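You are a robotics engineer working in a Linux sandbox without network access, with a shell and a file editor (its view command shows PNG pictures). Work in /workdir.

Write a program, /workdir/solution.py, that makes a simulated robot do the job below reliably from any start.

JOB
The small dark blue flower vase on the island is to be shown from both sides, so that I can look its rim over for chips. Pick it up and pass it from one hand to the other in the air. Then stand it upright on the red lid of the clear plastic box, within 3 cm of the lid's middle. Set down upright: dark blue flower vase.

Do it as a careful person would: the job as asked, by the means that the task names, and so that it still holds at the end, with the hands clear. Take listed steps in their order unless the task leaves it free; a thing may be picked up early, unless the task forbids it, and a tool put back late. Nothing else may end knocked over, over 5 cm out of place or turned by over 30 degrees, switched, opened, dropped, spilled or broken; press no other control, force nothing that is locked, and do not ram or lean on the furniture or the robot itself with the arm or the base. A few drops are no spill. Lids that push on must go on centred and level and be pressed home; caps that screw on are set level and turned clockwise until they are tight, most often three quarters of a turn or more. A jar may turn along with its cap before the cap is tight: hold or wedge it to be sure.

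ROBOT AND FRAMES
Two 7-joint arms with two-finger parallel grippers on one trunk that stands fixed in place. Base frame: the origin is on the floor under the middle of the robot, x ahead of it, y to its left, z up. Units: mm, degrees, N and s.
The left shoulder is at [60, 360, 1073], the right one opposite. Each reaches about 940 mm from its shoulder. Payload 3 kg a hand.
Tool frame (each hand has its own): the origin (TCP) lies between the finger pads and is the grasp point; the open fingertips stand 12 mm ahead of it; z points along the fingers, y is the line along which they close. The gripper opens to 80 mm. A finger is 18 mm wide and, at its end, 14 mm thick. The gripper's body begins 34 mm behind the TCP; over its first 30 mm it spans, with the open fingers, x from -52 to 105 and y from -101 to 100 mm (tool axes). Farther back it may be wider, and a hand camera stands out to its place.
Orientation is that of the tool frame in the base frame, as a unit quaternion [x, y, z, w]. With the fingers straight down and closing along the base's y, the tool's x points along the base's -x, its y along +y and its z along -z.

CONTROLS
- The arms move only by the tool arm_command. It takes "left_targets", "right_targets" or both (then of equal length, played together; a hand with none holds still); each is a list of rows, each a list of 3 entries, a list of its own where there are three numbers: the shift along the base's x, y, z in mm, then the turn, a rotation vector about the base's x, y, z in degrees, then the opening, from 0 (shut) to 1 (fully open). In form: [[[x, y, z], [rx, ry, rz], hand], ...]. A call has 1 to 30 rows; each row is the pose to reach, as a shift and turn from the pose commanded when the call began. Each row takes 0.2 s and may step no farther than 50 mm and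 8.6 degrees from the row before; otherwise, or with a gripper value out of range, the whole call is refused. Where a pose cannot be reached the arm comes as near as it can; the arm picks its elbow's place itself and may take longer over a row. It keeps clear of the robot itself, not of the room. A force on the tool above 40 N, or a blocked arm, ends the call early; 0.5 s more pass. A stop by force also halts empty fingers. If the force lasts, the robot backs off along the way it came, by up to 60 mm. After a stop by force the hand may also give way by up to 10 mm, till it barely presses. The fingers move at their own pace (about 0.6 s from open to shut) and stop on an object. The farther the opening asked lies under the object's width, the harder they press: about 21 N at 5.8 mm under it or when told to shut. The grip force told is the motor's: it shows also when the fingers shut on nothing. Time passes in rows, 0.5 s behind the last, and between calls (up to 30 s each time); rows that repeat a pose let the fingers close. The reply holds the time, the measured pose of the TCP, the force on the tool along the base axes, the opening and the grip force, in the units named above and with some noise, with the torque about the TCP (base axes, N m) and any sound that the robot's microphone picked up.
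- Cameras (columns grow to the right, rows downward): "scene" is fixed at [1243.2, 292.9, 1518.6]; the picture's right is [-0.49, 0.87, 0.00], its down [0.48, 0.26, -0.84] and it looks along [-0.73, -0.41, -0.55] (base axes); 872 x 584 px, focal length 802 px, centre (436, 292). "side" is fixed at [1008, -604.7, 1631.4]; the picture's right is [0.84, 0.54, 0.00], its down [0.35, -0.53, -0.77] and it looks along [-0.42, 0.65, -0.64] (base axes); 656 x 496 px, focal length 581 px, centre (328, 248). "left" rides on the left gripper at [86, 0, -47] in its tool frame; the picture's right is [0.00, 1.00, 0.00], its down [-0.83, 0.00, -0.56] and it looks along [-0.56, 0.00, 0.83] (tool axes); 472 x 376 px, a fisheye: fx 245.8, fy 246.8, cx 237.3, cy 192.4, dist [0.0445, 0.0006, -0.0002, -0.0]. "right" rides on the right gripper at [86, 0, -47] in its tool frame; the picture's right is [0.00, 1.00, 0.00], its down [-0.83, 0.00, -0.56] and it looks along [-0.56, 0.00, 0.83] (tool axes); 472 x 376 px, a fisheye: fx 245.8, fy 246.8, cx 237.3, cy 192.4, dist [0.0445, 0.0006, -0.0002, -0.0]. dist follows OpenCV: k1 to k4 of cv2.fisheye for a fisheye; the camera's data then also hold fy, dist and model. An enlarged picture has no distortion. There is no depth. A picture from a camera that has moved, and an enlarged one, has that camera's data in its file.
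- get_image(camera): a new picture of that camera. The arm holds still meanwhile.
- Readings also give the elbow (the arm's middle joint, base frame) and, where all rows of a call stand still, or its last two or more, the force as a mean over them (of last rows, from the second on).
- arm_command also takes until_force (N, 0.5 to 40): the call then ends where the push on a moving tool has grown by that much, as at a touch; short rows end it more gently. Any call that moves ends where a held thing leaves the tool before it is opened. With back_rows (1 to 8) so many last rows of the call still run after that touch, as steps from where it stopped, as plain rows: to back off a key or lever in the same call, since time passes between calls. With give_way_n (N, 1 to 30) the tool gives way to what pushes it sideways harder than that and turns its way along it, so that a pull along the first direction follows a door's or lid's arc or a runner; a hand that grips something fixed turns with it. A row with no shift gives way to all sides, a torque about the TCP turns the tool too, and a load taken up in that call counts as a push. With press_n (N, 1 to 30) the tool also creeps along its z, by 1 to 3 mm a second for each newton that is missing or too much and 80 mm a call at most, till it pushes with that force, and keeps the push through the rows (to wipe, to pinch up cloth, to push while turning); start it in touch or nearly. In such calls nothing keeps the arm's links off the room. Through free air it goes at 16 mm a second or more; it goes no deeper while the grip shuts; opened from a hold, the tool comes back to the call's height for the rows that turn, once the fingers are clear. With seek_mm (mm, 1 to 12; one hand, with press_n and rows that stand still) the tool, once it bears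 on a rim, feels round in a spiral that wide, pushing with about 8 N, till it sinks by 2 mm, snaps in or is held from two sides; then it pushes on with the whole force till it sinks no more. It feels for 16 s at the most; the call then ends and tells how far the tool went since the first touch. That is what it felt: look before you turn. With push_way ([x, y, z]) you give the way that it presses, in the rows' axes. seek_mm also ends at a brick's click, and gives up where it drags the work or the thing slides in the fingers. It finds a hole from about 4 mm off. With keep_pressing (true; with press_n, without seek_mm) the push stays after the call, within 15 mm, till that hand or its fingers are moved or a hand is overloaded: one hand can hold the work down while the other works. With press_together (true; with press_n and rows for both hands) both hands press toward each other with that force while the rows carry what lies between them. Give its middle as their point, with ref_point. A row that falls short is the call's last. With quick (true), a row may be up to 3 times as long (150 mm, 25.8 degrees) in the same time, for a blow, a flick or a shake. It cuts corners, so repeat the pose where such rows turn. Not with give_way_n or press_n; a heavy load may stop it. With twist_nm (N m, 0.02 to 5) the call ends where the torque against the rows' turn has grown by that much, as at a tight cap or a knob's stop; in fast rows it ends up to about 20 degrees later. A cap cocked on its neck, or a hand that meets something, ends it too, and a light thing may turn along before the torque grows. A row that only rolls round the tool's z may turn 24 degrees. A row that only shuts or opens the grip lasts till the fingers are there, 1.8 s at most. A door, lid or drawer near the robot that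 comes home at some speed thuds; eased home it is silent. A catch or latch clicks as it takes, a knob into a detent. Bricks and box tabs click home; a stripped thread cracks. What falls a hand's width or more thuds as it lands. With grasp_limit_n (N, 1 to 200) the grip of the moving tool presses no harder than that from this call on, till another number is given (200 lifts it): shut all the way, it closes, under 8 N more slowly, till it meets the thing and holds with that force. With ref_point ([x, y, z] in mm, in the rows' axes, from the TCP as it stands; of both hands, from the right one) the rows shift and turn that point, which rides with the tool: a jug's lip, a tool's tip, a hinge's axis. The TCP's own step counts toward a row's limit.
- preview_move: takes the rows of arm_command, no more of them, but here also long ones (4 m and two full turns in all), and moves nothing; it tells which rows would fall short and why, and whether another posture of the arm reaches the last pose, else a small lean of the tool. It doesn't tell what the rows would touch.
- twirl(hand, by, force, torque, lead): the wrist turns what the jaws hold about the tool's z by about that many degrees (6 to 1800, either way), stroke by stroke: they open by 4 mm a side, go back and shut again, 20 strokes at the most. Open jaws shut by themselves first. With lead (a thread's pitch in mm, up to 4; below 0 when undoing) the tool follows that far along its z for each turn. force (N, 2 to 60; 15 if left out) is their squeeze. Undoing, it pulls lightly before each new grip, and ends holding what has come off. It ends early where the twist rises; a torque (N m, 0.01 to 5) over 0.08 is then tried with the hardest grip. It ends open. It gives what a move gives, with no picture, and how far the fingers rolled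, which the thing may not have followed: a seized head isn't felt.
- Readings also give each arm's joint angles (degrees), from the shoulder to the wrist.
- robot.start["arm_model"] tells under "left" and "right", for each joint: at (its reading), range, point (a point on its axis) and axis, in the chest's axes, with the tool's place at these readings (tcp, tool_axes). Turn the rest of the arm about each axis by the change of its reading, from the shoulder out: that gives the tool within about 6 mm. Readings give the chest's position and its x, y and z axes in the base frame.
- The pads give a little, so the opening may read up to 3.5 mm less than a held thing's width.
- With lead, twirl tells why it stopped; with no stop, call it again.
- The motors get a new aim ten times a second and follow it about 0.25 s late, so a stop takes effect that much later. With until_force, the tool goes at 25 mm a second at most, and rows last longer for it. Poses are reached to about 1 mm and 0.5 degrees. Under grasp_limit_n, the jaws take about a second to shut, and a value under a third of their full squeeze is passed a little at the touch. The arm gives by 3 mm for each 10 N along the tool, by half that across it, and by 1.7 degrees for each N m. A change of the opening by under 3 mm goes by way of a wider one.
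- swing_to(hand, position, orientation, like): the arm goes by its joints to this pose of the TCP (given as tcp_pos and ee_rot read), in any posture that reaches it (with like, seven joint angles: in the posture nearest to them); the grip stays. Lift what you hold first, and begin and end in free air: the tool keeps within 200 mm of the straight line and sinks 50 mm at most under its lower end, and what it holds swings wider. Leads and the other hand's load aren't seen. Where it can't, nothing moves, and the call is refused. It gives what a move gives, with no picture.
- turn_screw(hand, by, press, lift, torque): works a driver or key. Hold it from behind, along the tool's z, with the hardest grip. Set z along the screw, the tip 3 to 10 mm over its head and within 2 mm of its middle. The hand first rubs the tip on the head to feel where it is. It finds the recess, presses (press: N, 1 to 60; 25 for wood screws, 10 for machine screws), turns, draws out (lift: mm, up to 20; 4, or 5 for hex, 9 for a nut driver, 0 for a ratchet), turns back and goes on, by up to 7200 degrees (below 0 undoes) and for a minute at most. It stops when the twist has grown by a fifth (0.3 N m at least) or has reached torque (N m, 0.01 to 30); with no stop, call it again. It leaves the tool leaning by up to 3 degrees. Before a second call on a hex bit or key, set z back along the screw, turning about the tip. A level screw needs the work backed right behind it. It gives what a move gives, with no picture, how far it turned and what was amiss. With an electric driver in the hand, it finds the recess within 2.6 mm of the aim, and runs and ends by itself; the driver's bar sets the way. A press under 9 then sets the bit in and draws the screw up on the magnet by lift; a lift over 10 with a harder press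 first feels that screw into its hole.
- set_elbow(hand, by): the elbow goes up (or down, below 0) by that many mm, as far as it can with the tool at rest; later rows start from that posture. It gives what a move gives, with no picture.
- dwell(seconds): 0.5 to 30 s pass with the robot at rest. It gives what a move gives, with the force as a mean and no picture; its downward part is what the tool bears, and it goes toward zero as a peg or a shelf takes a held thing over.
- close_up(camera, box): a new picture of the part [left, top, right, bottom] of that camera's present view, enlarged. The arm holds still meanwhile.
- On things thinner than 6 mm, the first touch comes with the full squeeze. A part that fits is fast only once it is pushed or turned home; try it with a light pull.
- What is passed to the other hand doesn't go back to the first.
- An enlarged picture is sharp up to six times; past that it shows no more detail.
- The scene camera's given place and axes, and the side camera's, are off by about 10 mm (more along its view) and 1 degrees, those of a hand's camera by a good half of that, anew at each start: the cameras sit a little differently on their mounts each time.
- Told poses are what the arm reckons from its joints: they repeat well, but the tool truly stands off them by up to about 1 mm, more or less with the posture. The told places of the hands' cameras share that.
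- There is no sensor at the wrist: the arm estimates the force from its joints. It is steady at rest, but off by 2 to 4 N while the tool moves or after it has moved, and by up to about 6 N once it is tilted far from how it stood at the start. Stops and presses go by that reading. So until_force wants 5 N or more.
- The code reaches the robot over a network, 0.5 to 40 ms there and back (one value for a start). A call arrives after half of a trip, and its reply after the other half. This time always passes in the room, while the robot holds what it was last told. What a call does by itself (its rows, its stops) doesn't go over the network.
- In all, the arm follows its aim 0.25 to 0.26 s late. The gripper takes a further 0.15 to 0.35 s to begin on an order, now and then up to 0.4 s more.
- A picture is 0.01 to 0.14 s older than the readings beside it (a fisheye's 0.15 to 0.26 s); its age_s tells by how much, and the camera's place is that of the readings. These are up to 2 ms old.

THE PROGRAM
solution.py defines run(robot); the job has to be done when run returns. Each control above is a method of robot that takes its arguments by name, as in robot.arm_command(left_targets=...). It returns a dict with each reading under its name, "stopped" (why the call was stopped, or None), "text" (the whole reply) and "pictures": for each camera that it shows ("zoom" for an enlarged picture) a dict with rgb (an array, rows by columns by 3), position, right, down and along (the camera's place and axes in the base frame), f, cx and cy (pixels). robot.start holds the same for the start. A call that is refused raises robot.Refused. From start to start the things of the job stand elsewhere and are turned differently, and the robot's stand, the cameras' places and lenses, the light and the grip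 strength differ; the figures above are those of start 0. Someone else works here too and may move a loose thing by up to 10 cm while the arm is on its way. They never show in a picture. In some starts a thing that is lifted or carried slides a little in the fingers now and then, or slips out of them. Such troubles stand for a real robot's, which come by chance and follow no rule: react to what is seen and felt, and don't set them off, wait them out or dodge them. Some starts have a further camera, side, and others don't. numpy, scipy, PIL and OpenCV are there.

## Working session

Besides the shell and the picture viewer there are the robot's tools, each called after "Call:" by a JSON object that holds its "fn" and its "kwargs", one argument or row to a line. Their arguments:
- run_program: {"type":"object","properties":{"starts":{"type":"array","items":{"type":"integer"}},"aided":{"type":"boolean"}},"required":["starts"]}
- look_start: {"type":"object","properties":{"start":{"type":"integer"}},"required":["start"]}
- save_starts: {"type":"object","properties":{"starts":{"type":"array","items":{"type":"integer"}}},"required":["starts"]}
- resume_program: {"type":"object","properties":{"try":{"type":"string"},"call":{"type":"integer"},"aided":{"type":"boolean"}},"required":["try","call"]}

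Start 0 reads:
t: 0.0
left_tcp_pos: [458.8, 157.5, 1282.0]
left_ee_rot: [0.001, 1.0, 0.0, 0.0]
left_contact_force: [0.0, 0.0, 0.0]
left_wrist_torque: [0.0, 0.0, 0.0]
left_grip_width: 79.9
left_grasp_force: 0.1
left_joint angles: [15.5, -19.0, 9.2, 107.6, 3.0, 91.2, 24.1]
left_elbow: [31.8, 354.0, 1398.1]
right_tcp_pos: [595.5, -336.8, 1211.9]
right_ee_rot: [0.0, 1.0, 0.0, 0.0]
right_contact_force: [0.0, 0.0, 0.0]
right_wrist_torque: [0.0, 0.0, 0.0]
right_grip_width: 79.9
right_grasp_force: 0.0
right_joint angles: [3.1, -4.7, -0.6, 103.3, 0.0, 81.4, 2.5]
right_elbow: [115.9, -358.1, 1395.0]
chest position: [0.3, -0.1, 1073.1]
chest axes: [[1.0, -0.0002, 0.0], [0.0002, 1.0, 0.0], [0.0, 0.0, 1.0]]
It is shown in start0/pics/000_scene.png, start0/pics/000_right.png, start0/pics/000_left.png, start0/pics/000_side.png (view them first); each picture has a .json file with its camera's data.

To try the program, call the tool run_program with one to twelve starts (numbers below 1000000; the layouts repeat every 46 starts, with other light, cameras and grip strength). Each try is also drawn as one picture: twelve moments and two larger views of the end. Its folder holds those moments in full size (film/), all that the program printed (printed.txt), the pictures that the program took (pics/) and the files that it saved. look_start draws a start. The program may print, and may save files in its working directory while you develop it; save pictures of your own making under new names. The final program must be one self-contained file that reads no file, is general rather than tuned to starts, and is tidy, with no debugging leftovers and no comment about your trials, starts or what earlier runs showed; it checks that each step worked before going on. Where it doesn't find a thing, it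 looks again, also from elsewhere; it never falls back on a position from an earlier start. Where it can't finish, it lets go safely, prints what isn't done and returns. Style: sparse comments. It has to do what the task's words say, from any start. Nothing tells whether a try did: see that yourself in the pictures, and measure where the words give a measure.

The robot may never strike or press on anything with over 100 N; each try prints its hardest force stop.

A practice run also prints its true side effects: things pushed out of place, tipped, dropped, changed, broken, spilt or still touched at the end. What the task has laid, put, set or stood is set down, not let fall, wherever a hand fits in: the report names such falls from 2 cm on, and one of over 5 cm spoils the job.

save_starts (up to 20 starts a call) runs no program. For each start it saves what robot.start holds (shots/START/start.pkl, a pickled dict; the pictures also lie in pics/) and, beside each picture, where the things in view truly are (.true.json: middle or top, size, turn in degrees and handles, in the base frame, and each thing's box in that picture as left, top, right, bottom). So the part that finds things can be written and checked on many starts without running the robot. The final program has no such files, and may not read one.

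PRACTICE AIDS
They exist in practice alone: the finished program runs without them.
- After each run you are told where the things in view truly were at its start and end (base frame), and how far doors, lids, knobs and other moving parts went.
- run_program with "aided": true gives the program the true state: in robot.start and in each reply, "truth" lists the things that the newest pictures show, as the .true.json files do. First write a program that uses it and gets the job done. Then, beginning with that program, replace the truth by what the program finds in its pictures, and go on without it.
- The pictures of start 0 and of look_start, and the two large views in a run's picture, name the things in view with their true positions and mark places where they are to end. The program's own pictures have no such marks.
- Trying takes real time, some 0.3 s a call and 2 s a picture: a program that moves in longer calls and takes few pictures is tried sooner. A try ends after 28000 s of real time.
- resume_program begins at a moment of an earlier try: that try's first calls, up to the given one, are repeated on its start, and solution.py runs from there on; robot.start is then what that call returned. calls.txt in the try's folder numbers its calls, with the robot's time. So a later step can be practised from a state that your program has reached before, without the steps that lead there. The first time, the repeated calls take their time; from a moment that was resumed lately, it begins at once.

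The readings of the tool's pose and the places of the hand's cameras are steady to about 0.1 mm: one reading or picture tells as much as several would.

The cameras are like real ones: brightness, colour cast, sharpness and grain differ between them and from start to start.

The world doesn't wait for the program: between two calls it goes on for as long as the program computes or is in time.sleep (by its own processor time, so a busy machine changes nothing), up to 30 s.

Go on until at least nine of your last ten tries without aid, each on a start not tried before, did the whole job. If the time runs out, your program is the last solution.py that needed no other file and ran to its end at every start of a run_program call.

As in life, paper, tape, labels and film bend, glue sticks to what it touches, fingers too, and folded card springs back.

```bash
cd /workdir; ls -laR . | head -50; for f in start0/pics/*.json; do echo $f; cat $f; echo; done; nproc; free -g; python3 -c "import cv2, scipy, numpy; print(cv2.__version__, scipy.__version__, numpy.__version__)"; pip list 2>/dev/null
```

```text
.:
total 16
drwxr-xr-x  4 agent agent 4096 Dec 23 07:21 .
drwxr-xr-x 22 root  root  4096 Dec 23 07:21 ..
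drwxr-xr-x  2 agent agent 4096 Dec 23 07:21 pics
drwxr-xr-x  3 agent agent 4096 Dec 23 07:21 start0

./pics:
total 8
drwxr-xr-x 2 agent agent 4096 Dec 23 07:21 .
drwxr-xr-x 4 agent agent 4096 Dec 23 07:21 ..

./start0:
total 12
drwxr-xr-x 3 agent agent 4096 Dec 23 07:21 .
drwxr-xr-x 4 agent agent 4096 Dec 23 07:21 ..
drwxr-xr-x 2 agent agent 4096 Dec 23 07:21 pics

./start0/pics:
total 1992
drwxr-xr-x 2 agent agent   4096 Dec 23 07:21 .
drwxr-xr-x 3 agent agent   4096 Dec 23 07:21 ..
-rw-r--r-- 1 agent agent    264 Jan  1  1970 000_left.json
-rw-r--r-- 1 agent agent 275791 Jan  1  1970 000_left.png
-rw-r--r-- 1 agent agent    267 Jan  1  1970 000_right.json
-rw-r--r-- 1 agent agent 264711 Jan  1  1970 000_right.png
-rw-r--r-- 1 agent agent    197 Jan  1  1970 000_scene.json
-rw-r--r-- 1 agent agent 820847 Jan  1  1970 000_scene.png
-rw-r--r-- 1 agent agent    197 Jan  1  1970 000_side.json
-rw-r--r-- 1 agent agent 646834 Jan  1  1970 000_side.png
start0/pics/000_left.json
{"position": [373.5, 157.0, 1329.2], "right": [0.0003, 1.0, 0.0002], "down": [0.8269, -0.0004, 0.5623], "along": [0.5623, 0.0, -0.8269], "f": 245.8, "cx": 237.3, "cy": 192.4, "fy": 246.8, "dist": [0.0445, 0.0006, -0.0002, -0.0], "model": "fisheye", "age_s": 0.194}
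start0/pics/000_right.json
{"position": [509.6, -337.3, 1259.5], "right": [-0.0002, 1.0, 0.001], "down": [0.8271, -0.0003, 0.5621], "along": [0.5621, 0.001, -0.8271], "f": 245.8, "cx": 237.3, "cy": 192.4, "fy": 246.8, "dist": [0.0445, 0.0006, -0.0002, -0.0], "model": "fisheye", "age_s": 0.198}
start0/pics/000_scene.json
{"position": [1243.2, 292.9, 1518.6], "right": [-0.4851, 0.8745, 0.0], "down": [0.4767, 0.2644, -0.8383], "along": [-0.7331, -0.4066, -0.5451], "f": 802.3, "cx": 436.0, "cy": 292.0, "age_s": 0.039}
start0/pics/000_side.json
{"position": [1008.0, -604.7, 1631.4], "right": [0.8388, 0.5445, 0.0], "down": [0.3469, -0.5344, -0.7708], "along": [-0.4197, 0.6465, -0.6371], "f": 581.1, "cx": 328.0, "cy": 248.0, "age_s": 0.027}
2
               total        used        free      shared  buff/cache   available
Mem:               3           0           3           0           0           3
Swap:              0           0           0
4.12.0 1.16.1 2.3.5
```

View /workdir/start0/pics/000_scene.png

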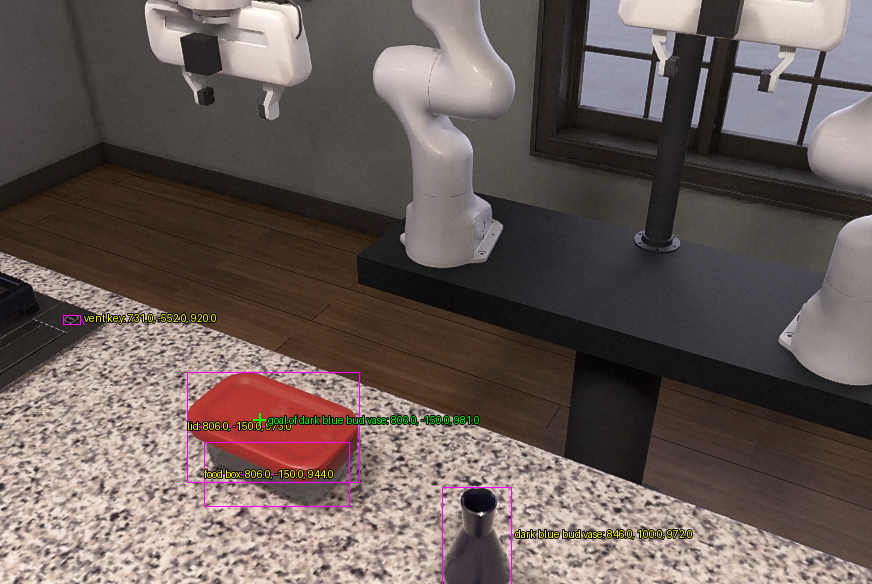

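View /workdir/start0/pics/000_side.png

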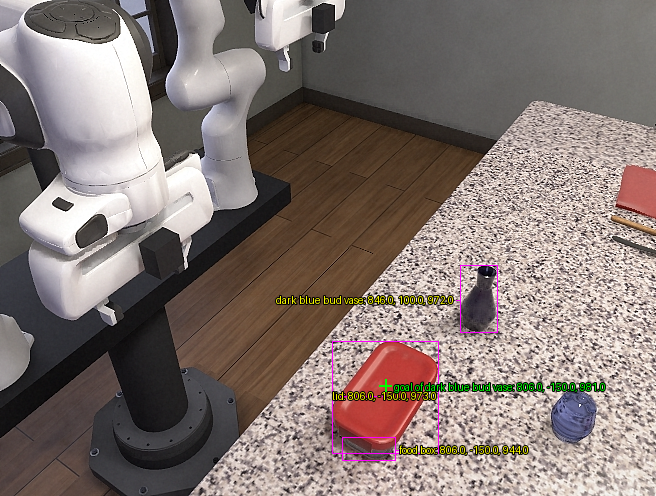

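View /workdir/start0/pics/000_left.png

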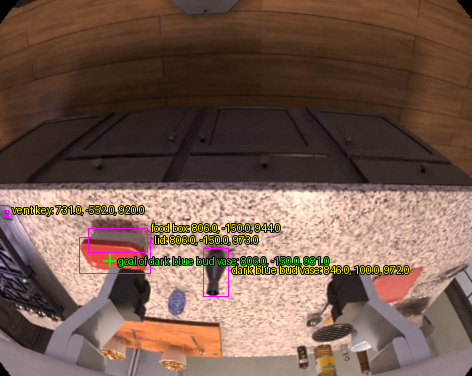

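View /workdir/start0/pics/000_right.png

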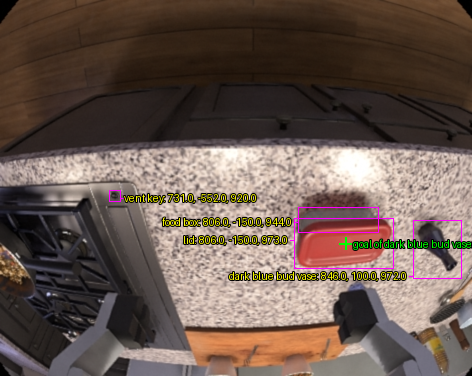

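Call:
{"fn": "save_starts", "kwargs": {
  "starts": [0,1,2,3,4,5,6,7,8,9,10,11,12,13,14,15,16,17,18,19]
}}

```text
shots/0: start.pkl, pics/000_scene.true.json, pics/000_right.true.json, pics/000_left.true.json, pics/000_side.true.json
shots/1: start.pkl, pics/000_scene.true.json, pics/000_right.true.json, pics/000_left.true.json, pics/000_side.true.json
shots/2: start.pkl, pics/000_scene.true.json, pics/000_right.true.json, pics/000_left.true.json, pics/000_side.true.json
shots/3: start.pkl, pics/000_scene.true.json, pics/000_right.true.json, pics/000_left.true.json, pics/000_side.true.json
shots/4: start.pkl, pics/000_scene.true.json, pics/000_right.true.json, pics/000_left.true.json, pics/000_side.true.json
shots/5: start.pkl, pics/000_scene.true.json, pics/000_right.true.json, pics/000_left.true.json, pics/000_side.true.json
shots/6: start.pkl, pics/000_scene.true.json, pics/000_right.true.json, pics/000_left.true.json, pics/000_side.true.json
shots/7: start.pkl, pics/000_scene.true.json, pics/000_right.true.json, pics/000_left.true.json, pics/000_side.true.json
shots/8: start.pkl, pics/000_scene.true.json, pics/000_right.true.json, pics/000_left.true.json, pics/000_side.true.json
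shots/9: start.pkl, pics/000_scene.true.json, pics/000_right.true.json, pics/000_left.true.json, pics/000_side.true.json
shots/10: start.pkl, pics/000_scene.true.json, pics/000_right.true.json, pics/000_left.true.json, pics/000_side.true.json
shots/11: start.pkl, pics/000_scene.true.json, pics/000_right.true.json, pics/000_left.true.json, pics/000_side.true.json
shots/12: start.pkl, pics/000_scene.true.json, pics/000_right.true.json, pics/000_left.true.json, pics/000_side.true.json
shots/13: start.pkl, pics/000_scene.true.json, pics/000_right.true.json, pics/000_left.true.json, pics/000_side.true.json
shots/14: start.pkl, pics/000_scene.true.json, pics/000_right.true.json, pics/000_left.true.json, pics/000_side.true.json
shots/15: start.pkl, pics/000_scene.true.json, pics/000_right.true.json, pics/000_left.true.json, pics/000_side.true.json
shots/16: start.pkl, pics/000_scene.true.json, pics/000_right.true.json, pics/000_left.true.json, pics/000_side.true.json
shots/17: start.pkl, pics/000_scene.true.json, pics/000_right.true.json, pics/000_left.true.json, pics/000_side.true.json
shots/18: start.pkl, pics/000_scene.true.json, pics/000_right.true.json, pics/000_left.true.json, pics/000_side.true.json
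shots/19: start.pkl, pics/000_scene.true.json, pics/000_right.true.json, pics/000_left.true.json, pics/000_side.true.json
```

```bash
cd /workdir; ls shots shots/0 shots/0/pics; cat shots/0/pics/000_scene.true.json; echo; cat shots/0/pics/000_left.true.json; python3 -c "
import pickle
d=pickle.load(open('shots/0/start.pkl','rb'))
for k,v in d.items():
    if k=='pictures':
        for c,p in v.items(): print(c,{a:(b if a!='rgb' else b.shape) for a,b in p.items()})
    else: print(k,':',v)
"
```

```text
shots:
0
1
10
11
12
13
14
15
16
17
18
19
2
3
4
5
6
7
8
9

shots/0:
pics
start.pkl

shots/0/pics:
000_left.json
000_left.png
000_left.true.json
000_right.json
000_right.png
000_right.true.json
000_scene.json
000_scene.png
000_scene.true.json
000_side.json
000_side.png
000_side.true.json
{"time_s": 0.0, "things": [{"name": "dark blue bud vase", "centre": [846.0, 100.0, 972.0], "size": [60.0, 58.0, 115.0], "yaw": -90.0, "tilt": 0, "foot_top_z": [914.0, 1029.0], "box": [442, 487, 511, 584]}, {"name": "lid", "centre": [806.0, -150.0, 973.0], "size": [170.0, 98.0, 17.0], "yaw": -90.0, "tilt": 0, "foot_top_z": [965.0, 982.0], "box": [187, 372, 359, 482]}, {"name": "vent key", "centre": [731.0, -552.0, 920.0], "handles": [[731.0, -552.0, 921.0]], "moves": "slides", "axis": [0.0, 0.0, -1.0], "now": -0.0, "shut_open": [0.0, 2.0], "box": [63, 315, 80, 324]}, {"name": "food box", "centre": [806.0, -150.0, 944.0], "size": [162.0, 90.0, 61.0], "yaw": -90.0, "tilt": 0, "foot_top_z": [914.0, 975.0], "box": [204, 442, 349, 506]}]}
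{"time_s": 0.0, "things": [{"name": "dark blue bud vase", "centre": [846.0, 100.0, 972.0], "size": [60.0, 58.0, 115.0], "yaw": -90.0, "tilt": 0, "foot_top_z": [914.0, 1029.0], "box": [203, 248, 228, 296]}, {"name": "lid", "centre": [806.0, -150.0, 973.0], "size": [170.0, 98.0, 17.0], "yaw": -90.0, "tilt": 0, "foot_top_z": [965.0, 982.0], "box": [79, 237, 150, 273]}, {"name": "vent key", "centre": [731.0, -552.0, 920.0], "handles": [[731.0, -552.0, 921.0]], "moves": "slides", "axis": [0.0, 0.0, -1.0], "now": -0.0, "shut_open": [0.0, 2.0], "box": [3, 210, 8, 216]}, {"name": "food box", "centre": [806.0, -150.0, 944.0], "size": [162.0, 90.0, 61.0], "yaw": -90.0, "tilt": 0, "foot_top_z": [914.0, 975.0], "box": [88, 228, 147, 252]}]}stopped : None
text : t: 0.0
left_tcp_pos: [458.8, 157.5, 1282.0]
left_ee_rot: [0.001, 1.0, 0.0, 0.0]
left_contact_force: [0.0, 0.0, 0.0]
left_wrist_torque: [0.0, 0.0, 0.0]
left_grip_width: 79.9
left_grasp_force: 0.1
left_joint angles: [15.5, -19.0, 9.2, 107.6, 3.0, 91.2, 24.1]
left_elbow: [31.8, 354.0, 1398.1]
right_tcp_pos: [595.5, -336.8, 1211.9]
right_ee_rot: [0.0, 1.0, 0.0, 0.0]
right_contact_force: [0.0, 0.0, 0.0]
right_wrist_torque: [0.0, 0.0, 0.0]
right_grip_width: 79.9
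right_grasp_force: 0.0
right_joint angles: [3.1, -4.7, -0.6, 103.3, 0.0, 81.4, 2.5]
right_elbow: [115.9, -358.1, 1395.0]
chest position: [0.3, -0.1, 1073.1]
chest axes: [[1.0, -0.0002, 0.0], [0.0002, 1.0, 0.0], [0.0, 0.0, 1.0]]
t : 0.0
left_tcp_pos : [458.8, 157.5, 1282.0]
left_ee_rot : [0.001, 1.0, 0.0, 0.0]
left_contact_force : [0.0, 0.0, 0.0]
left_wrist_torque : [0.0, 0.0, 0.0]
left_grip_width : 79.9
left_grasp_force : 0.1
left_joint angles : [15.5, -19.0, 9.2, 107.6, 3.0, 91.2, 24.1]
left_elbow : [31.8, 354.0, 1398.1]
right_tcp_pos : [595.5, -336.8, 1211.9]
right_ee_rot : [0.0, 1.0, 0.0, 0.0]
right_contact_force : [0.0, 0.0, 0.0]
right_wrist_torque : [0.0, 0.0, 0.0]
right_grip_width : 79.9
right_grasp_force : 0.0
right_joint angles : [3.1, -4.7, -0.6, 103.3, 0.0, 81.4, 2.5]
right_elbow : [115.9, -358.1, 1395.0]
chest position : [0.3, -0.1, 1073.1]
chest axes : [[1.0, -0.0002, 0.0], [0.0002, 1.0, 0.0], [0.0, 0.0, 1.0]]
scene {'position': array([1243.2,  292.9, 1518.6]), 'right': array([-0.4851,  0.8745,  0.    ]), 'down': array([ 0.4767,  0.2644, -0.8383]), 'along': array([-0.7331, -0.4066, -0.5451]), 'f': 802.3, 'cx': 436.0, 'cy': 292.0, 'age_s': 0.039, 'rgb': (584, 872, 3)}
right {'position': array([ 509.6, -337.3, 1259.5]), 'right': array([-2.e-04,  1.e+00,  1.e-03]), 'down': array([ 8.271e-01, -3.000e-04,  5.621e-01]), 'along': array([ 0.5621,  0.001 , -0.8271]), 'f': 245.8, 'cx': 237.3, 'cy': 192.4, 'fy': 246.8, 'dist': array([ 0.0445,  0.0006, -0.0002, -0.    ]), 'model': 'fisheye', 'age_s': 0.198, 'rgb': (376, 472, 3)}
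left {'position': array([ 373.5,  157. , 1329.2]), 'right': array([3.e-04, 1.e+00, 2.e-04]), 'down': array([ 8.269e-01, -4.000e-04,  5.623e-01]), 'along': array([ 0.5623,  0.    , -0.8269]), 'f': 245.8, 'cx': 237.3, 'cy': 192.4, 'fy': 246.8, 'dist': array([ 0.0445,  0.0006, -0.0002, -0.    ]), 'model': 'fisheye', 'age_s': 0.194, 'rgb': (376, 472, 3)}
side {'position': array([1008. , -604.7, 1631.4]), 'right': array([0.8388, 0.5445, 0.    ]), 'down': array([ 0.3469, -0.5344, -0.7708]), 'along': array([-0.4197,  0.6465, -0.6371]), 'f': 581.1, 'cx': 328.0, 'cy': 248.0, 'age_s': 0.027, 'rgb': (496, 656, 3)}
arm_model : {'left': {'at': [15.45, -18.99, 9.17, 107.55, 3.0, 91.19, 24.15], 'range': [[-164.0, 164.0], [-99.0, 99.0], [-164.0, 164.0], [6.0, 174.0], [-164.0, 164.0], [-33.0, 179.0], [-209.0, 119.0]], 'point': [[60.0, 360.0, 0.0], [60.0, 360.0, 0.0], [-39.1, 387.4, 298.8], [31.6, 354.2, 325.3], [378.5, 193.7, 415.8], [378.5, 193.7, 415.8], [458.7, 157.6, 308.8]], 'axis': [[0.0, 0.0, -1.0], [0.2664, 0.9639, 0.0], [0.3137, -0.0867, -0.9455], [0.4082, 0.9114, 0.0518], [-0.912, 0.4096, -0.0212], [0.4098, 0.9122, -0.0005], [-0.0001, 0.0006, 1.0]], 'slides': [False, False, False, False, False, False, False], 'tcp': [458.8, 157.5, 208.8], 'tool_axes': [[-1.0, 0.0007, -0.0001], [0.0007, 1.0, -0.0006], [0.0001, -0.0006, -1.0]]}, 'right': {'at': [3.11, -4.74, -0.6, 103.32, -0.04, 81.39, 2.52], 'range': [[-164.0, 164.0], [-99.0, 99.0], [-164.0, 164.0], [6.0, 174.0], [-164.0, 164.0], [-33.0, 179.0], [-209.0, 119.0]], 'point': [[60.0, -360.0, 0.0], [60.0, -360.0, 0.0], [33.9, -361.4, 314.9], [116.0, -357.8, 321.7], [507.7, -340.6, 346.1], [507.7, -340.6, 346.1], [595.7, -336.7, 239.1]], 'axis': [[0.0, 0.0, 1.0], [-0.0543, 0.9985, 0.0], [-0.0826, -0.0045, 0.9966], [-0.0439, 0.999, 0.0009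], [0.9879, 0.0436, -0.1491], [-0.044, 0.999, 0.0002], [0.0006, 0.0002, -1.0]], 'slides': [False, False, False, False, False, False, False], 'tcp': [595.7, -336.7, 139.1], 'tool_axes': [[-1.0, -0.0001, -0.0006], [-0.0001, 1.0, 0.0002], [0.0006, 0.0002, -1.0]]}}
```

Call:
{"fn": "save_starts", "kwargs": {
  "starts": [20,21,22,23,24,25,26,27,28,29]
}}

```text
shots/20: start.pkl, pics/000_scene.true.json, pics/000_right.true.json, pics/000_left.true.json, pics/000_side.true.json
shots/21: start.pkl, pics/000_scene.true.json, pics/000_right.true.json, pics/000_left.true.json, pics/000_side.true.json
shots/22: start.pkl, pics/000_scene.true.json, pics/000_right.true.json, pics/000_left.true.json, pics/000_side.true.json
shots/23: start.pkl, pics/000_scene.true.json, pics/000_right.true.json, pics/000_left.true.json, pics/000_side.true.json
shots/24: start.pkl, pics/000_scene.true.json, pics/000_right.true.json, pics/000_left.true.json, pics/000_side.true.json
shots/25: start.pkl, pics/000_scene.true.json, pics/000_right.true.json, pics/000_left.true.json, pics/000_side.true.json
shots/26: start.pkl, pics/000_scene.true.json, pics/000_right.true.json, pics/000_left.true.json, pics/000_side.true.json
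shots/27: start.pkl, pics/000_scene.true.json, pics/000_right.true.json, pics/000_left.true.json, pics/000_side.true.json
shots/28: start.pkl, pics/000_scene.true.json, pics/000_right.true.json, pics/000_left.true.json, pics/000_side.true.json
shots/29: start.pkl, pics/000_scene.true.json, pics/000_right.true.json, pics/000_left.true.json, pics/000_side.true.json
```

```bash
cd /workdir; mkdir -p dev; cat > dev/summ.py <<'E'
import pickle,json,glob,os,numpy as np
for s in sorted(int(x) for x in os.listdir('shots')):
    d=pickle.load(open(f'shots/{s}/start.pkl','rb'))
    T={}
    seen={}
    for c in d['pictures']:
        for t in json.load(open(f'shots/{s}/pics/000_{c}.true.json'))['things']:
            T[t['name']]=t; seen.setdefault(t['name'],[]).append(c[:2])
    print(s,list(d['pictures']),'L',d['left_tcp_pos'],'R',d['right_tcp_pos'],'chest',d['chest position'], 'scene',d['pictures']['scene']['position'])
    for n,t in T.items():
        print('    ',n,t['centre'],t.get('size'),t.get('yaw'),t.get('foot_top_z'),seen[n])
E
python3 dev/summ.py
```

```text
0 ['scene', 'right', 'left', 'side'] L [458.8, 157.5, 1282.0] R [595.5, -336.8, 1211.9] chest [0.3, -0.1, 1073.1] scene [1243.2  292.9 1518.6]
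     dark blue bud vase [846.0, 100.0, 972.0] [60.0, 58.0, 115.0] -90.0 [914.0, 1029.0] ['sc', 'ri', 'le', 'si']
     lid [806.0, -150.0, 973.0] [170.0, 98.0, 17.0] -90.0 [965.0, 982.0] ['sc', 'ri', 'le', 'si']
     vent key [731.0, -552.0, 920.0] None None None ['sc', 'ri', 'le', 'si']
     food box [806.0, -150.0, 944.0] [162.0, 90.0, 61.0] -90.0 [914.0, 975.0] ['sc', 'ri', 'le', 'si']
1 ['scene', 'right', 'left', 'side'] L [551.9, 156.9, 1301.6] R [429.1, -293.7, 1268.4] chest [0.2, -0.1, 1072.9] scene [ 909.4 -485.5 1781.2]
     dark blue bud vase [860.0, 16.0, 972.0] [60.0, 58.0, 115.0] -90.0 [914.0, 1029.0] ['sc', 'ri', 'le', 'si']
     lid [820.0, -234.0, 973.0] [170.0, 98.0, 17.0] -90.0 [965.0, 982.0] ['sc', 'ri', 'le', 'si']
2 ['scene', 'right', 'left', 'side'] L [473.8, 104.2, 1277.0] R [469.0, -289.9, 1299.2] chest [-0.1, -0.2, 1073.1] scene [1137.3 -318.  1736.5]
     dark blue bud vase [860.0, -10.0, 972.0] [60.0, 58.0, 115.0] -90.0 [914.0, 1029.0] ['sc', 'ri', 'le', 'si']
     lid [820.0, -260.0, 973.0] [170.0, 98.0, 17.0] -90.0 [965.0, 982.0] ['sc', 'ri', 'le', 'si']
3 ['scene', 'right', 'left', 'side'] L [508.9, 283.8, 1294.6] R [476.0, -92.2, 1279.0] chest [0.2, 0.1, 1072.9] scene [ 915.8 -305.2 1698.3]
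     dark blue bud vase [810.0, 277.0, 972.0] [60.0, 58.0, 115.0] -90.0 [914.0, 1029.0] ['sc', 'ri', 'le', 'si']
     lid [770.0, 27.0, 973.0] [170.0, 98.0, 17.0] -90.0 [965.0, 982.0] ['sc', 'ri', 'le', 'si']
4 ['scene', 'right', 'left', 'side'] L [506.1, 161.0, 1209.8] R [522.2, -291.3, 1310.6] chest [-0.0, -0.0, 1072.9] scene [1118.6  337.2 1601.2]
     dark blue bud vase [813.0, 100.0, 972.0] [60.0, 58.0, 115.0] -90.0 [914.0, 1029.0] ['sc', 'ri', 'le', 'si']
     lid [773.0, -150.0, 973.0] [170.0, 98.0, 17.0] -90.0 [965.0, 982.0] ['sc', 'ri', 'le', 'si']
5 ['scene', 'right', 'left', 'side'] L [520.0, 374.7, 1275.8] R [477.2, -87.5, 1301.5] chest [-0.1, -0.0, 1073.0] scene [ 847.7  675.8 1630.8]
     dark blue bud vase [760.0, 233.0, 972.0] [60.0, 58.0, 115.0] -90.0 [914.0, 1029.0] ['sc', 'ri', 'le', 'si']
     lid [720.0, -17.0, 973.0] [170.0, 98.0, 17.0] -90.0 [965.0, 982.0] ['sc', 'ri', 'le', 'si']
     food box [720.0, -17.0, 944.0] [162.0, 90.0, 61.0] -90.0 [914.0, 975.0] ['sc', 'ri', 'le', 'si']
6 ['scene', 'right', 'left', 'side'] L [446.4, 255.3, 1267.8] R [513.4, -123.6, 1306.3] chest [0.0, 0.0, 1073.0] scene [1240.  -127.1 1564.8]
     dark blue bud vase [810.0, 184.0, 972.0] [60.0, 58.0, 115.0] -90.0 [914.0, 1029.0] ['sc', 'ri', 'le', 'si']
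     lid [770.0, -66.0, 973.0] [170.0, 98.0, 17.0] -90.0 [965.0, 982.0] ['sc', 'ri', 'le', 'si']
7 ['scene', 'right', 'left', 'side'] L [504.0, 195.9, 1282.5] R [494.7, -204.7, 1241.6] chest [0.0, -0.1, 1072.8] scene [ 714.6  563.2 1599. ]
     dark blue bud vase [810.0, 176.0, 972.0] [60.0, 58.0, 115.0] -90.0 [914.0, 1029.0] ['sc', 'ri', 'le', 'si']
     lid [770.0, -74.0, 973.0] [170.0, 98.0, 17.0] -90.0 [965.0, 982.0] ['sc', 'ri', 'le', 'si']
     food box [770.0, -74.0, 944.0] [162.0, 90.0, 61.0] -90.0 [914.0, 975.0] ['sc', 'ri', 'le', 'si']
8 ['scene', 'right', 'left', 'side'] L [522.3, 207.7, 1310.2] R [487.4, -194.5, 1211.4] chest [-0.1, -0.1, 1073.0] scene [1305.1  135.1 1540.1]
     dark blue bud vase [860.0, 175.0, 972.0] [60.0, 58.0, 115.0] -90.0 [914.0, 1029.0] ['sc', 'ri', 'le', 'si']
     lid [820.0, -75.0, 973.0] [170.0, 98.0, 17.0] -90.0 [965.0, 982.0] ['sc', 'ri', 'le', 'si']
     food box [820.0, -75.0, 944.0] [162.0, 90.0, 61.0] -90.0 [914.0, 975.0] ['sc', 'ri', 'le', 'si']
9 ['scene', 'right', 'left', 'side'] L [607.1, 248.2, 1235.3] R [474.1, -252.9, 1287.6] chest [-0.1, 0.0, 1073.0] scene [1112.3 -596.9 1946.7]
     dark blue bud vase [760.0, 102.0, 972.0] [60.0, 58.0, 115.0] -90.0 [914.0, 1029.0] ['sc', 'ri', 'le', 'si']
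     lid [720.0, -148.0, 973.0] [170.0, 98.0, 17.0] -90.0 [965.0, 982.0] ['sc', 'ri', 'le', 'si']
     food box [720.0, -148.0, 944.0] [162.0, 90.0, 61.0] -90.0 [914.0, 975.0] ['sc', 'ri', 'le', 'si']
10 ['scene', 'right', 'left', 'side'] L [541.1, 338.7, 1293.6] R [477.6, -85.4, 1264.1] chest [0.0, 0.1, 1072.9] scene [ 727.7 -457.  1600.8]
     dark blue bud vase [810.0, 258.0, 972.0] [60.0, 58.0, 115.0] -90.0 [914.0, 1029.0] ['sc', 'ri', 'le', 'si']
     lid [770.0, 8.0, 973.0] [170.0, 98.0, 17.0] -90.0 [965.0, 982.0] ['sc', 'ri', 'le', 'si']
     food box [770.0, 8.0, 944.0] [162.0, 90.0, 61.0] -90.0 [914.0, 975.0] ['sc', 'ri', 'le', 'si']
11 ['scene', 'right', 'left', 'side'] L [467.3, 131.8, 1243.9] R [555.2, -362.6, 1221.5] chest [0.2, 0.0, 1072.9] scene [ 935.6  463.  2025.9]
     dark blue bud vase [762.0, 50.0, 972.0] [60.0, 58.0, 115.0] -90.0 [914.0, 1029.0] ['sc', 'ri', 'le', 'si']
     lid [722.0, -200.0, 973.0] [170.0, 98.0, 17.0] -90.0 [965.0, 982.0] ['sc', 'ri', 'le', 'si']
     food box [722.0, -200.0, 944.0] [162.0, 90.0, 61.0] -90.0 [914.0, 975.0] ['sc', 'ri', 'le', 'si']
     vent key [731.0, -602.0, 920.0] None None None ['sc', 'ri', 'le', 'si']
12 ['scene', 'right', 'left', 'side'] L [478.8, 258.6, 1214.9] R [515.2, -192.7, 1273.3] chest [0.1, -0.0, 1073.0] scene [1184.7 -187.8 1668.8]
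     dark blue bud vase [860.0, 164.0, 972.0] [60.0, 58.0, 115.0] -90.0 [914.0, 1029.0] ['sc', 'ri', 'le', 'si']
     lid [820.0, -86.0, 973.0] [170.0, 98.0, 17.0] -90.0 [965.0, 982.0] ['sc', 'ri', 'le', 'si']
13 ['scene', 'right', 'left', 'side'] L [495.9, 366.2, 1287.0] R [548.0, -122.3, 1220.5] chest [-0.0, 0.1, 1073.0] scene [ 798.6  738.1 1535.4]
     dark blue bud vase [760.0, 244.0, 972.0] [60.0, 58.0, 115.0] -90.0 [914.0, 1029.0] ['sc', 'ri', 'le', 'si']
     lid [720.0, -6.0, 973.0] [170.0, 98.0, 17.0] -90.0 [965.0, 982.0] ['sc', 'ri', 'le', 'si']
     food box [720.0, -6.0, 944.0] [162.0, 90.0, 61.0] -90.0 [914.0, 975.0] ['sc', 'ri', 'le', 'si']
14 ['scene', 'right', 'left', 'side'] L [638.3, 268.5, 1269.7] R [485.5, -256.4, 1249.5] chest [-0.1, -0.0, 1073.1] scene [1188.1 -332.9 1517.5]
     dark blue bud vase [760.0, 125.0, 972.0] [60.0, 58.0, 115.0] -90.0 [914.0, 1029.0] ['sc', 'ri', 'le', 'si']
     lid [720.0, -125.0, 973.0] [170.0, 98.0, 17.0] -90.0 [965.0, 982.0] ['sc', 'ri', 'le', 'si']
     food box [720.0, -125.0, 944.0] [162.0, 90.0, 61.0] -90.0 [914.0, 975.0] ['sc', 'ri', 'le', 'si']
15 ['scene', 'right', 'left', 'side'] L [534.9, 226.2, 1219.5] R [598.4, -240.5, 1268.0] chest [0.1, 0.1, 1073.1] scene [1084.8 -431.1 1684.4]
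     dark blue bud vase [905.0, 100.0, 972.0] [60.0, 58.0, 115.0] -90.0 [914.0, 1029.0] ['sc', 'ri', 'le', 'si']
     lid [865.0, -150.0, 973.0] [170.0, 98.0, 17.0] -90.0 [965.0, 982.0] ['sc', 'ri', 'le', 'si']
     food box [865.0, -150.0, 944.0] [162.0, 90.0, 61.0] -90.0 [914.0, 975.0] ['sc', 'ri', 'le', 'si']
16 ['scene', 'right', 'left', 'side'] L [580.3, 343.7, 1240.2] R [551.6, -182.2, 1259.0] chest [-0.0, 0.0, 1073.1] scene [1070.3 -320.6 1699. ]
     dark blue bud vase [860.0, 177.0, 972.0] [60.0, 58.0, 115.0] -90.0 [914.0, 1029.0] ['sc', 'ri', 'le', 'si']
     lid [820.0, -73.0, 973.0] [170.0, 98.0, 17.0] -90.0 [965.0, 982.0] ['sc', 'ri', 'le', 'si']
     food box [820.0, -73.0, 944.0] [162.0, 90.0, 61.0] -90.0 [914.0, 975.0] ['sc', 'ri', 'le', 'si']
17 ['scene', 'right', 'left', 'side'] L [521.0, 141.8, 1240.0] R [512.0, -265.2, 1297.0] chest [0.1, -0.1, 1073.1] scene [ 775.7 -518.  1704.2]
     dark blue bud vase [717.0, 50.0, 972.0] [60.0, 58.0, 115.0] -90.0 [914.0, 1029.0] ['sc', 'ri', 'le', 'si']
     lid [677.0, -200.0, 973.0] [170.0, 98.0, 17.0] -90.0 [965.0, 982.0] ['sc', 'ri', 'le', 'si']
     food box [677.0, -200.0, 944.0] [162.0, 90.0, 61.0] -90.0 [914.0, 975.0] ['sc', 'ri', 'le', 'si']
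18 ['scene', 'right', 'left', 'side'] L [469.0, 126.2, 1312.4] R [476.1, -332.1, 1243.1] chest [-0.0, 0.1, 1073.1] scene [1227.1  167.8 1588.5]
     dark blue bud vase [810.0, 34.0, 972.0] [60.0, 58.0, 115.0] -90.0 [914.0, 1029.0] ['sc', 'ri', 'le', 'si']
     lid [770.0, -216.0, 973.0] [170.0, 98.0, 17.0] -90.0 [965.0, 982.0] ['sc', 'ri', 'le', 'si']
     food box [770.0, -216.0, 944.0] [162.0, 90.0, 61.0] -90.0 [914.0, 975.0] ['sc', 'ri', 'le', 'si']
19 ['scene', 'right', 'left', 'side'] L [595.6, 255.0, 1207.6] R [620.1, -250.1, 1289.2] chest [-0.0, -0.1, 1073.0] scene [1184.8 -170.2 1763.6]
     dark blue bud vase [915.0, 100.0, 972.0] [60.0, 58.0, 115.0] -90.0 [914.0, 1029.0] ['sc', 'ri', 'le', 'si']
     lid [875.0, -150.0, 973.0] [170.0, 98.0, 17.0] -90.0 [965.0, 982.0] ['sc', 'ri', 'le', 'si']
     food box [875.0, -150.0, 944.0] [162.0, 90.0, 61.0] -90.0 [914.0, 975.0] ['sc', 'ri', 'le', 'si']
20 ['scene', 'right', 'left', 'side'] L [573.1, 174.8, 1207.4] R [538.2, -291.8, 1209.5] chest [0.2, 0.0, 1073.2] scene [1105.3  754.  1760.9]
     dark blue bud vase [810.0, -22.0, 972.0] [60.0, 58.0, 115.0] -90.0 [914.0, 1029.0] ['sc', 'ri', 'le', 'si']
     lid [770.0, -272.0, 973.0] [170.0, 98.0, 17.0] -90.0 [965.0, 982.0] ['sc', 'ri', 'le', 'si']
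     food box [770.0, -272.0, 944.0] [162.0, 90.0, 61.0] -90.0 [914.0, 975.0] ['sc', 'ri', 'le', 'si']
     vent key [731.0, -552.0, 920.0] None None None ['sc', 'ri', 'le', 'si']
21 ['scene', 'right', 'left', 'side'] L [482.3, 326.3, 1226.4] R [521.3, -56.0, 1240.4] chest [-0.2, 0.1, 1073.1] scene [1007.9  509.9 1657.6]
     dark blue bud vase [810.0, 303.0, 972.0] [60.0, 58.0, 115.0] -90.0 [914.0, 1029.0] ['sc', 'ri', 'le', 'si']
     lid [770.0, 53.0, 973.0] [170.0, 98.0, 17.0] -90.0 [965.0, 982.0] ['sc', 'ri', 'le', 'si']
     food box [770.0, 53.0, 944.0] [162.0, 90.0, 61.0] -90.0 [914.0, 975.0] ['sc', 'ri', 'le', 'si']
22 ['scene', 'right', 'left', 'side'] L [476.0, 195.0, 1207.0] R [610.9, -228.0, 1236.3] chest [-0.1, 0.1, 1072.8] scene [ 910.9  560.7 1494.5]
     dark blue bud vase [760.0, 118.0, 972.0] [60.0, 58.0, 115.0] -90.0 [914.0, 1029.0] ['sc', 'ri', 'le', 'si']
     lid [720.0, -132.0, 973.0] [170.0, 98.0, 17.0] -90.0 [965.0, 982.0] ['sc', 'ri', 'le', 'si']
     food box [720.0, -132.0, 944.0] [162.0, 90.0, 61.0] -90.0 [914.0, 975.0] ['sc', 'ri', 'le', 'si']
23 ['scene', 'right', 'left', 'side'] L [427.5, 292.0, 1245.8] R [508.4, -95.2, 1306.4] chest [-0.0, 0.2, 1073.0] scene [1153.1  153.5 1612.3]
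     dark blue bud vase [760.0, 276.0, 972.0] [60.0, 58.0, 115.0] -90.0 [914.0, 1029.0] ['sc', 'ri', 'le', 'si']
     lid [720.0, 26.0, 973.0] [170.0, 98.0, 17.0] -90.0 [965.0, 982.0] ['sc', 'ri', 'le', 'si']
     food box [720.0, 26.0, 944.0] [162.0, 90.0, 61.0] -90.0 [914.0, 975.0] ['sc', 'ri', 'le', 'si']
24 ['scene', 'right', 'left', 'side'] L [549.8, 102.2, 1220.3] R [479.4, -242.9, 1279.6] chest [-0.2, 0.2, 1073.0] scene [ 901.7  330.7 1700.9]
     dark blue bud vase [810.0, 4.0, 972.0] [60.0, 58.0, 115.0] -90.0 [914.0, 1029.0] ['sc', 'ri', 'le', 'si']
     lid [770.0, -246.0, 973.0] [170.0, 98.0, 17.0] -90.0 [965.0, 982.0] ['sc', 'ri', 'le', 'si']
     food box [770.0, -246.0, 944.0] [162.0, 90.0, 61.0] -90.0 [914.0, 975.0] ['sc', 'ri', 'le', 'si']
25 ['scene', 'right', 'left', 'side'] L [557.7, 320.9, 1268.5] R [584.2, -151.6, 1210.4] chest [-0.0, -0.0, 1072.9] scene [1211.9  -70.9 1526.6]
     dark blue bud vase [760.0, 248.0, 972.0] [60.0, 58.0, 115.0] -90.0 [914.0, 1029.0] ['sc', 'ri', 'le', 'si']
     lid [720.0, -2.0, 973.0] [170.0, 98.0, 17.0] -90.0 [965.0, 982.0] ['sc', 'ri', 'le', 'si']
     food box [720.0, -2.0, 944.0] [162.0, 90.0, 61.0] -90.0 [914.0, 975.0] ['sc', 'ri', 'le', 'si']
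26 ['scene', 'right', 'left', 'side'] L [446.3, 190.6, 1280.0] R [590.4, -325.5, 1244.5] chest [0.0, 0.0, 1073.2] scene [1261.8 -238.6 1599.2]
     dark blue bud vase [810.0, 69.0, 972.0] [60.0, 58.0, 115.0] -90.0 [914.0, 1029.0] ['sc', 'ri', 'le', 'si']
     lid [770.0, -181.0, 973.0] [170.0, 98.0, 17.0] -90.0 [965.0, 982.0] ['sc', 'ri', 'le', 'si']
     food box [770.0, -181.0, 944.0] [162.0, 90.0, 61.0] -90.0 [914.0, 975.0] ['sc', 'ri', 'le', 'si']
     vent key [731.0, -552.0, 920.0] None None None ['sc', 'ri', 'le', 'si']
27 ['scene', 'right', 'left', 'side'] L [616.4, 306.5, 1252.6] R [622.9, -252.2, 1238.3] chest [0.1, -0.0, 1073.0] scene [1291.5 -292.  1641.3]
     dark blue bud vase [921.0, 150.0, 972.0] [60.0, 58.0, 115.0] -90.0 [914.0, 1029.0] ['sc', 'ri', 'le', 'si']
     lid [881.0, -100.0, 973.0] [170.0, 98.0, 17.0] -90.0 [965.0, 982.0] ['sc', 'ri', 'le', 'si']
     food box [881.0, -100.0, 944.0] [162.0, 90.0, 61.0] -90.0 [914.0, 975.0] ['sc', 'ri', 'le', 'si']
     vent key [781.0, -502.0, 920.0] None None None ['sc', 'ri', 'le', 'si']
28 ['scene', 'right', 'left', 'side'] L [504.7, 274.4, 1277.6] R [589.7, -274.5, 1239.6] chest [0.0, -0.2, 1072.9] scene [1124.  -148.3 1695.6]
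     dark blue bud vase [750.0, 150.0, 972.0] [60.0, 58.0, 115.0] -90.0 [914.0, 1029.0] ['sc', 'ri', 'le', 'si']
     lid [710.0, -100.0, 973.0] [170.0, 98.0, 17.0] -90.0 [965.0, 982.0] ['sc', 'ri', 'le', 'si']
     food box [710.0, -100.0, 944.0] [162.0, 90.0, 61.0] -90.0 [914.0, 975.0] ['sc', 'ri', 'le', 'si']
     vent key [731.0, -502.0, 920.0] None None None ['sc', 'ri', 'le', 'si']
29 ['scene', 'right', 'left', 'side'] L [468.0, 129.6, 1276.1] R [614.1, -261.8, 1204.0] chest [0.2, -0.1, 1073.2] scene [1410.3 -357.8 1887.3]
     dark blue bud vase [810.0, 55.0, 972.0] [60.0, 58.0, 115.0] -90.0 [914.0, 1029.0] ['sc', 'ri', 'le', 'si']
     lid [770.0, -195.0, 973.0] [170.0, 98.0, 17.0] -90.0 [965.0, 982.0] ['sc', 'ri', 'le', 'si']
     food box [770.0, -195.0, 944.0] [162.0, 90.0, 61.0] -90.0 [914.0, 975.0] ['sc', 'ri', 'le', 'si']
     vent key [731.0, -552.0, 920.0] None None None ['sc', 'ri', 'le', 'si']
```

```bash
cd /workdir; cat > dev/mont.py <<'E'
import sys,cv2,numpy as np
def mont(files,out,cols,w,labels=None):
    ims=[]
    for i,f in enumerate(files):
        im=cv2.imread(f) if isinstance(f,str) else f
        h=int(im.shape[0]*w/im.shape[1])
        im=cv2.resize(im,(w,h),interpolation=cv2.INTER_AREA if w<im.shape[1] else cv2.INTER_CUBIC)
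        if labels: cv2.putText(im,str(labels[i]),(4,16),0,0.5,(0,255,0),1)
        ims.append(im)
    H=max(i.shape[0] for i in ims)
    rows=(len(ims)+cols-1)//cols
    o=np.zeros((rows*H,cols*w,3),np.uint8)
    for i,im in enumerate(ims):
        r,c=divmod(i,cols); o[r*H:r*H+im.shape[0],c*w:(c+1)*w]=im
    cv2.imwrite(out,o)
if __name__=='__main__':
    out=sys.argv[1]; cols=int(sys.argv[2]); w=int(sys.argv[3]); fs=sys.argv[4:]
    mont(fs,out,cols,w,[f.replace('/pics','').replace('.png','')[-28:] for f in fs])
E
python3 dev/mont.py dev/m1.png 4 480 $(for i in $(seq 1 16); do echo shots/$i/pics/000_scene.png; done)
python3 dev/mont.py dev/m2.png 4 472 $(for i in $(seq 1 16); do echo shots/$i/pics/000_left.png; done)
```

```text
(no output)
```

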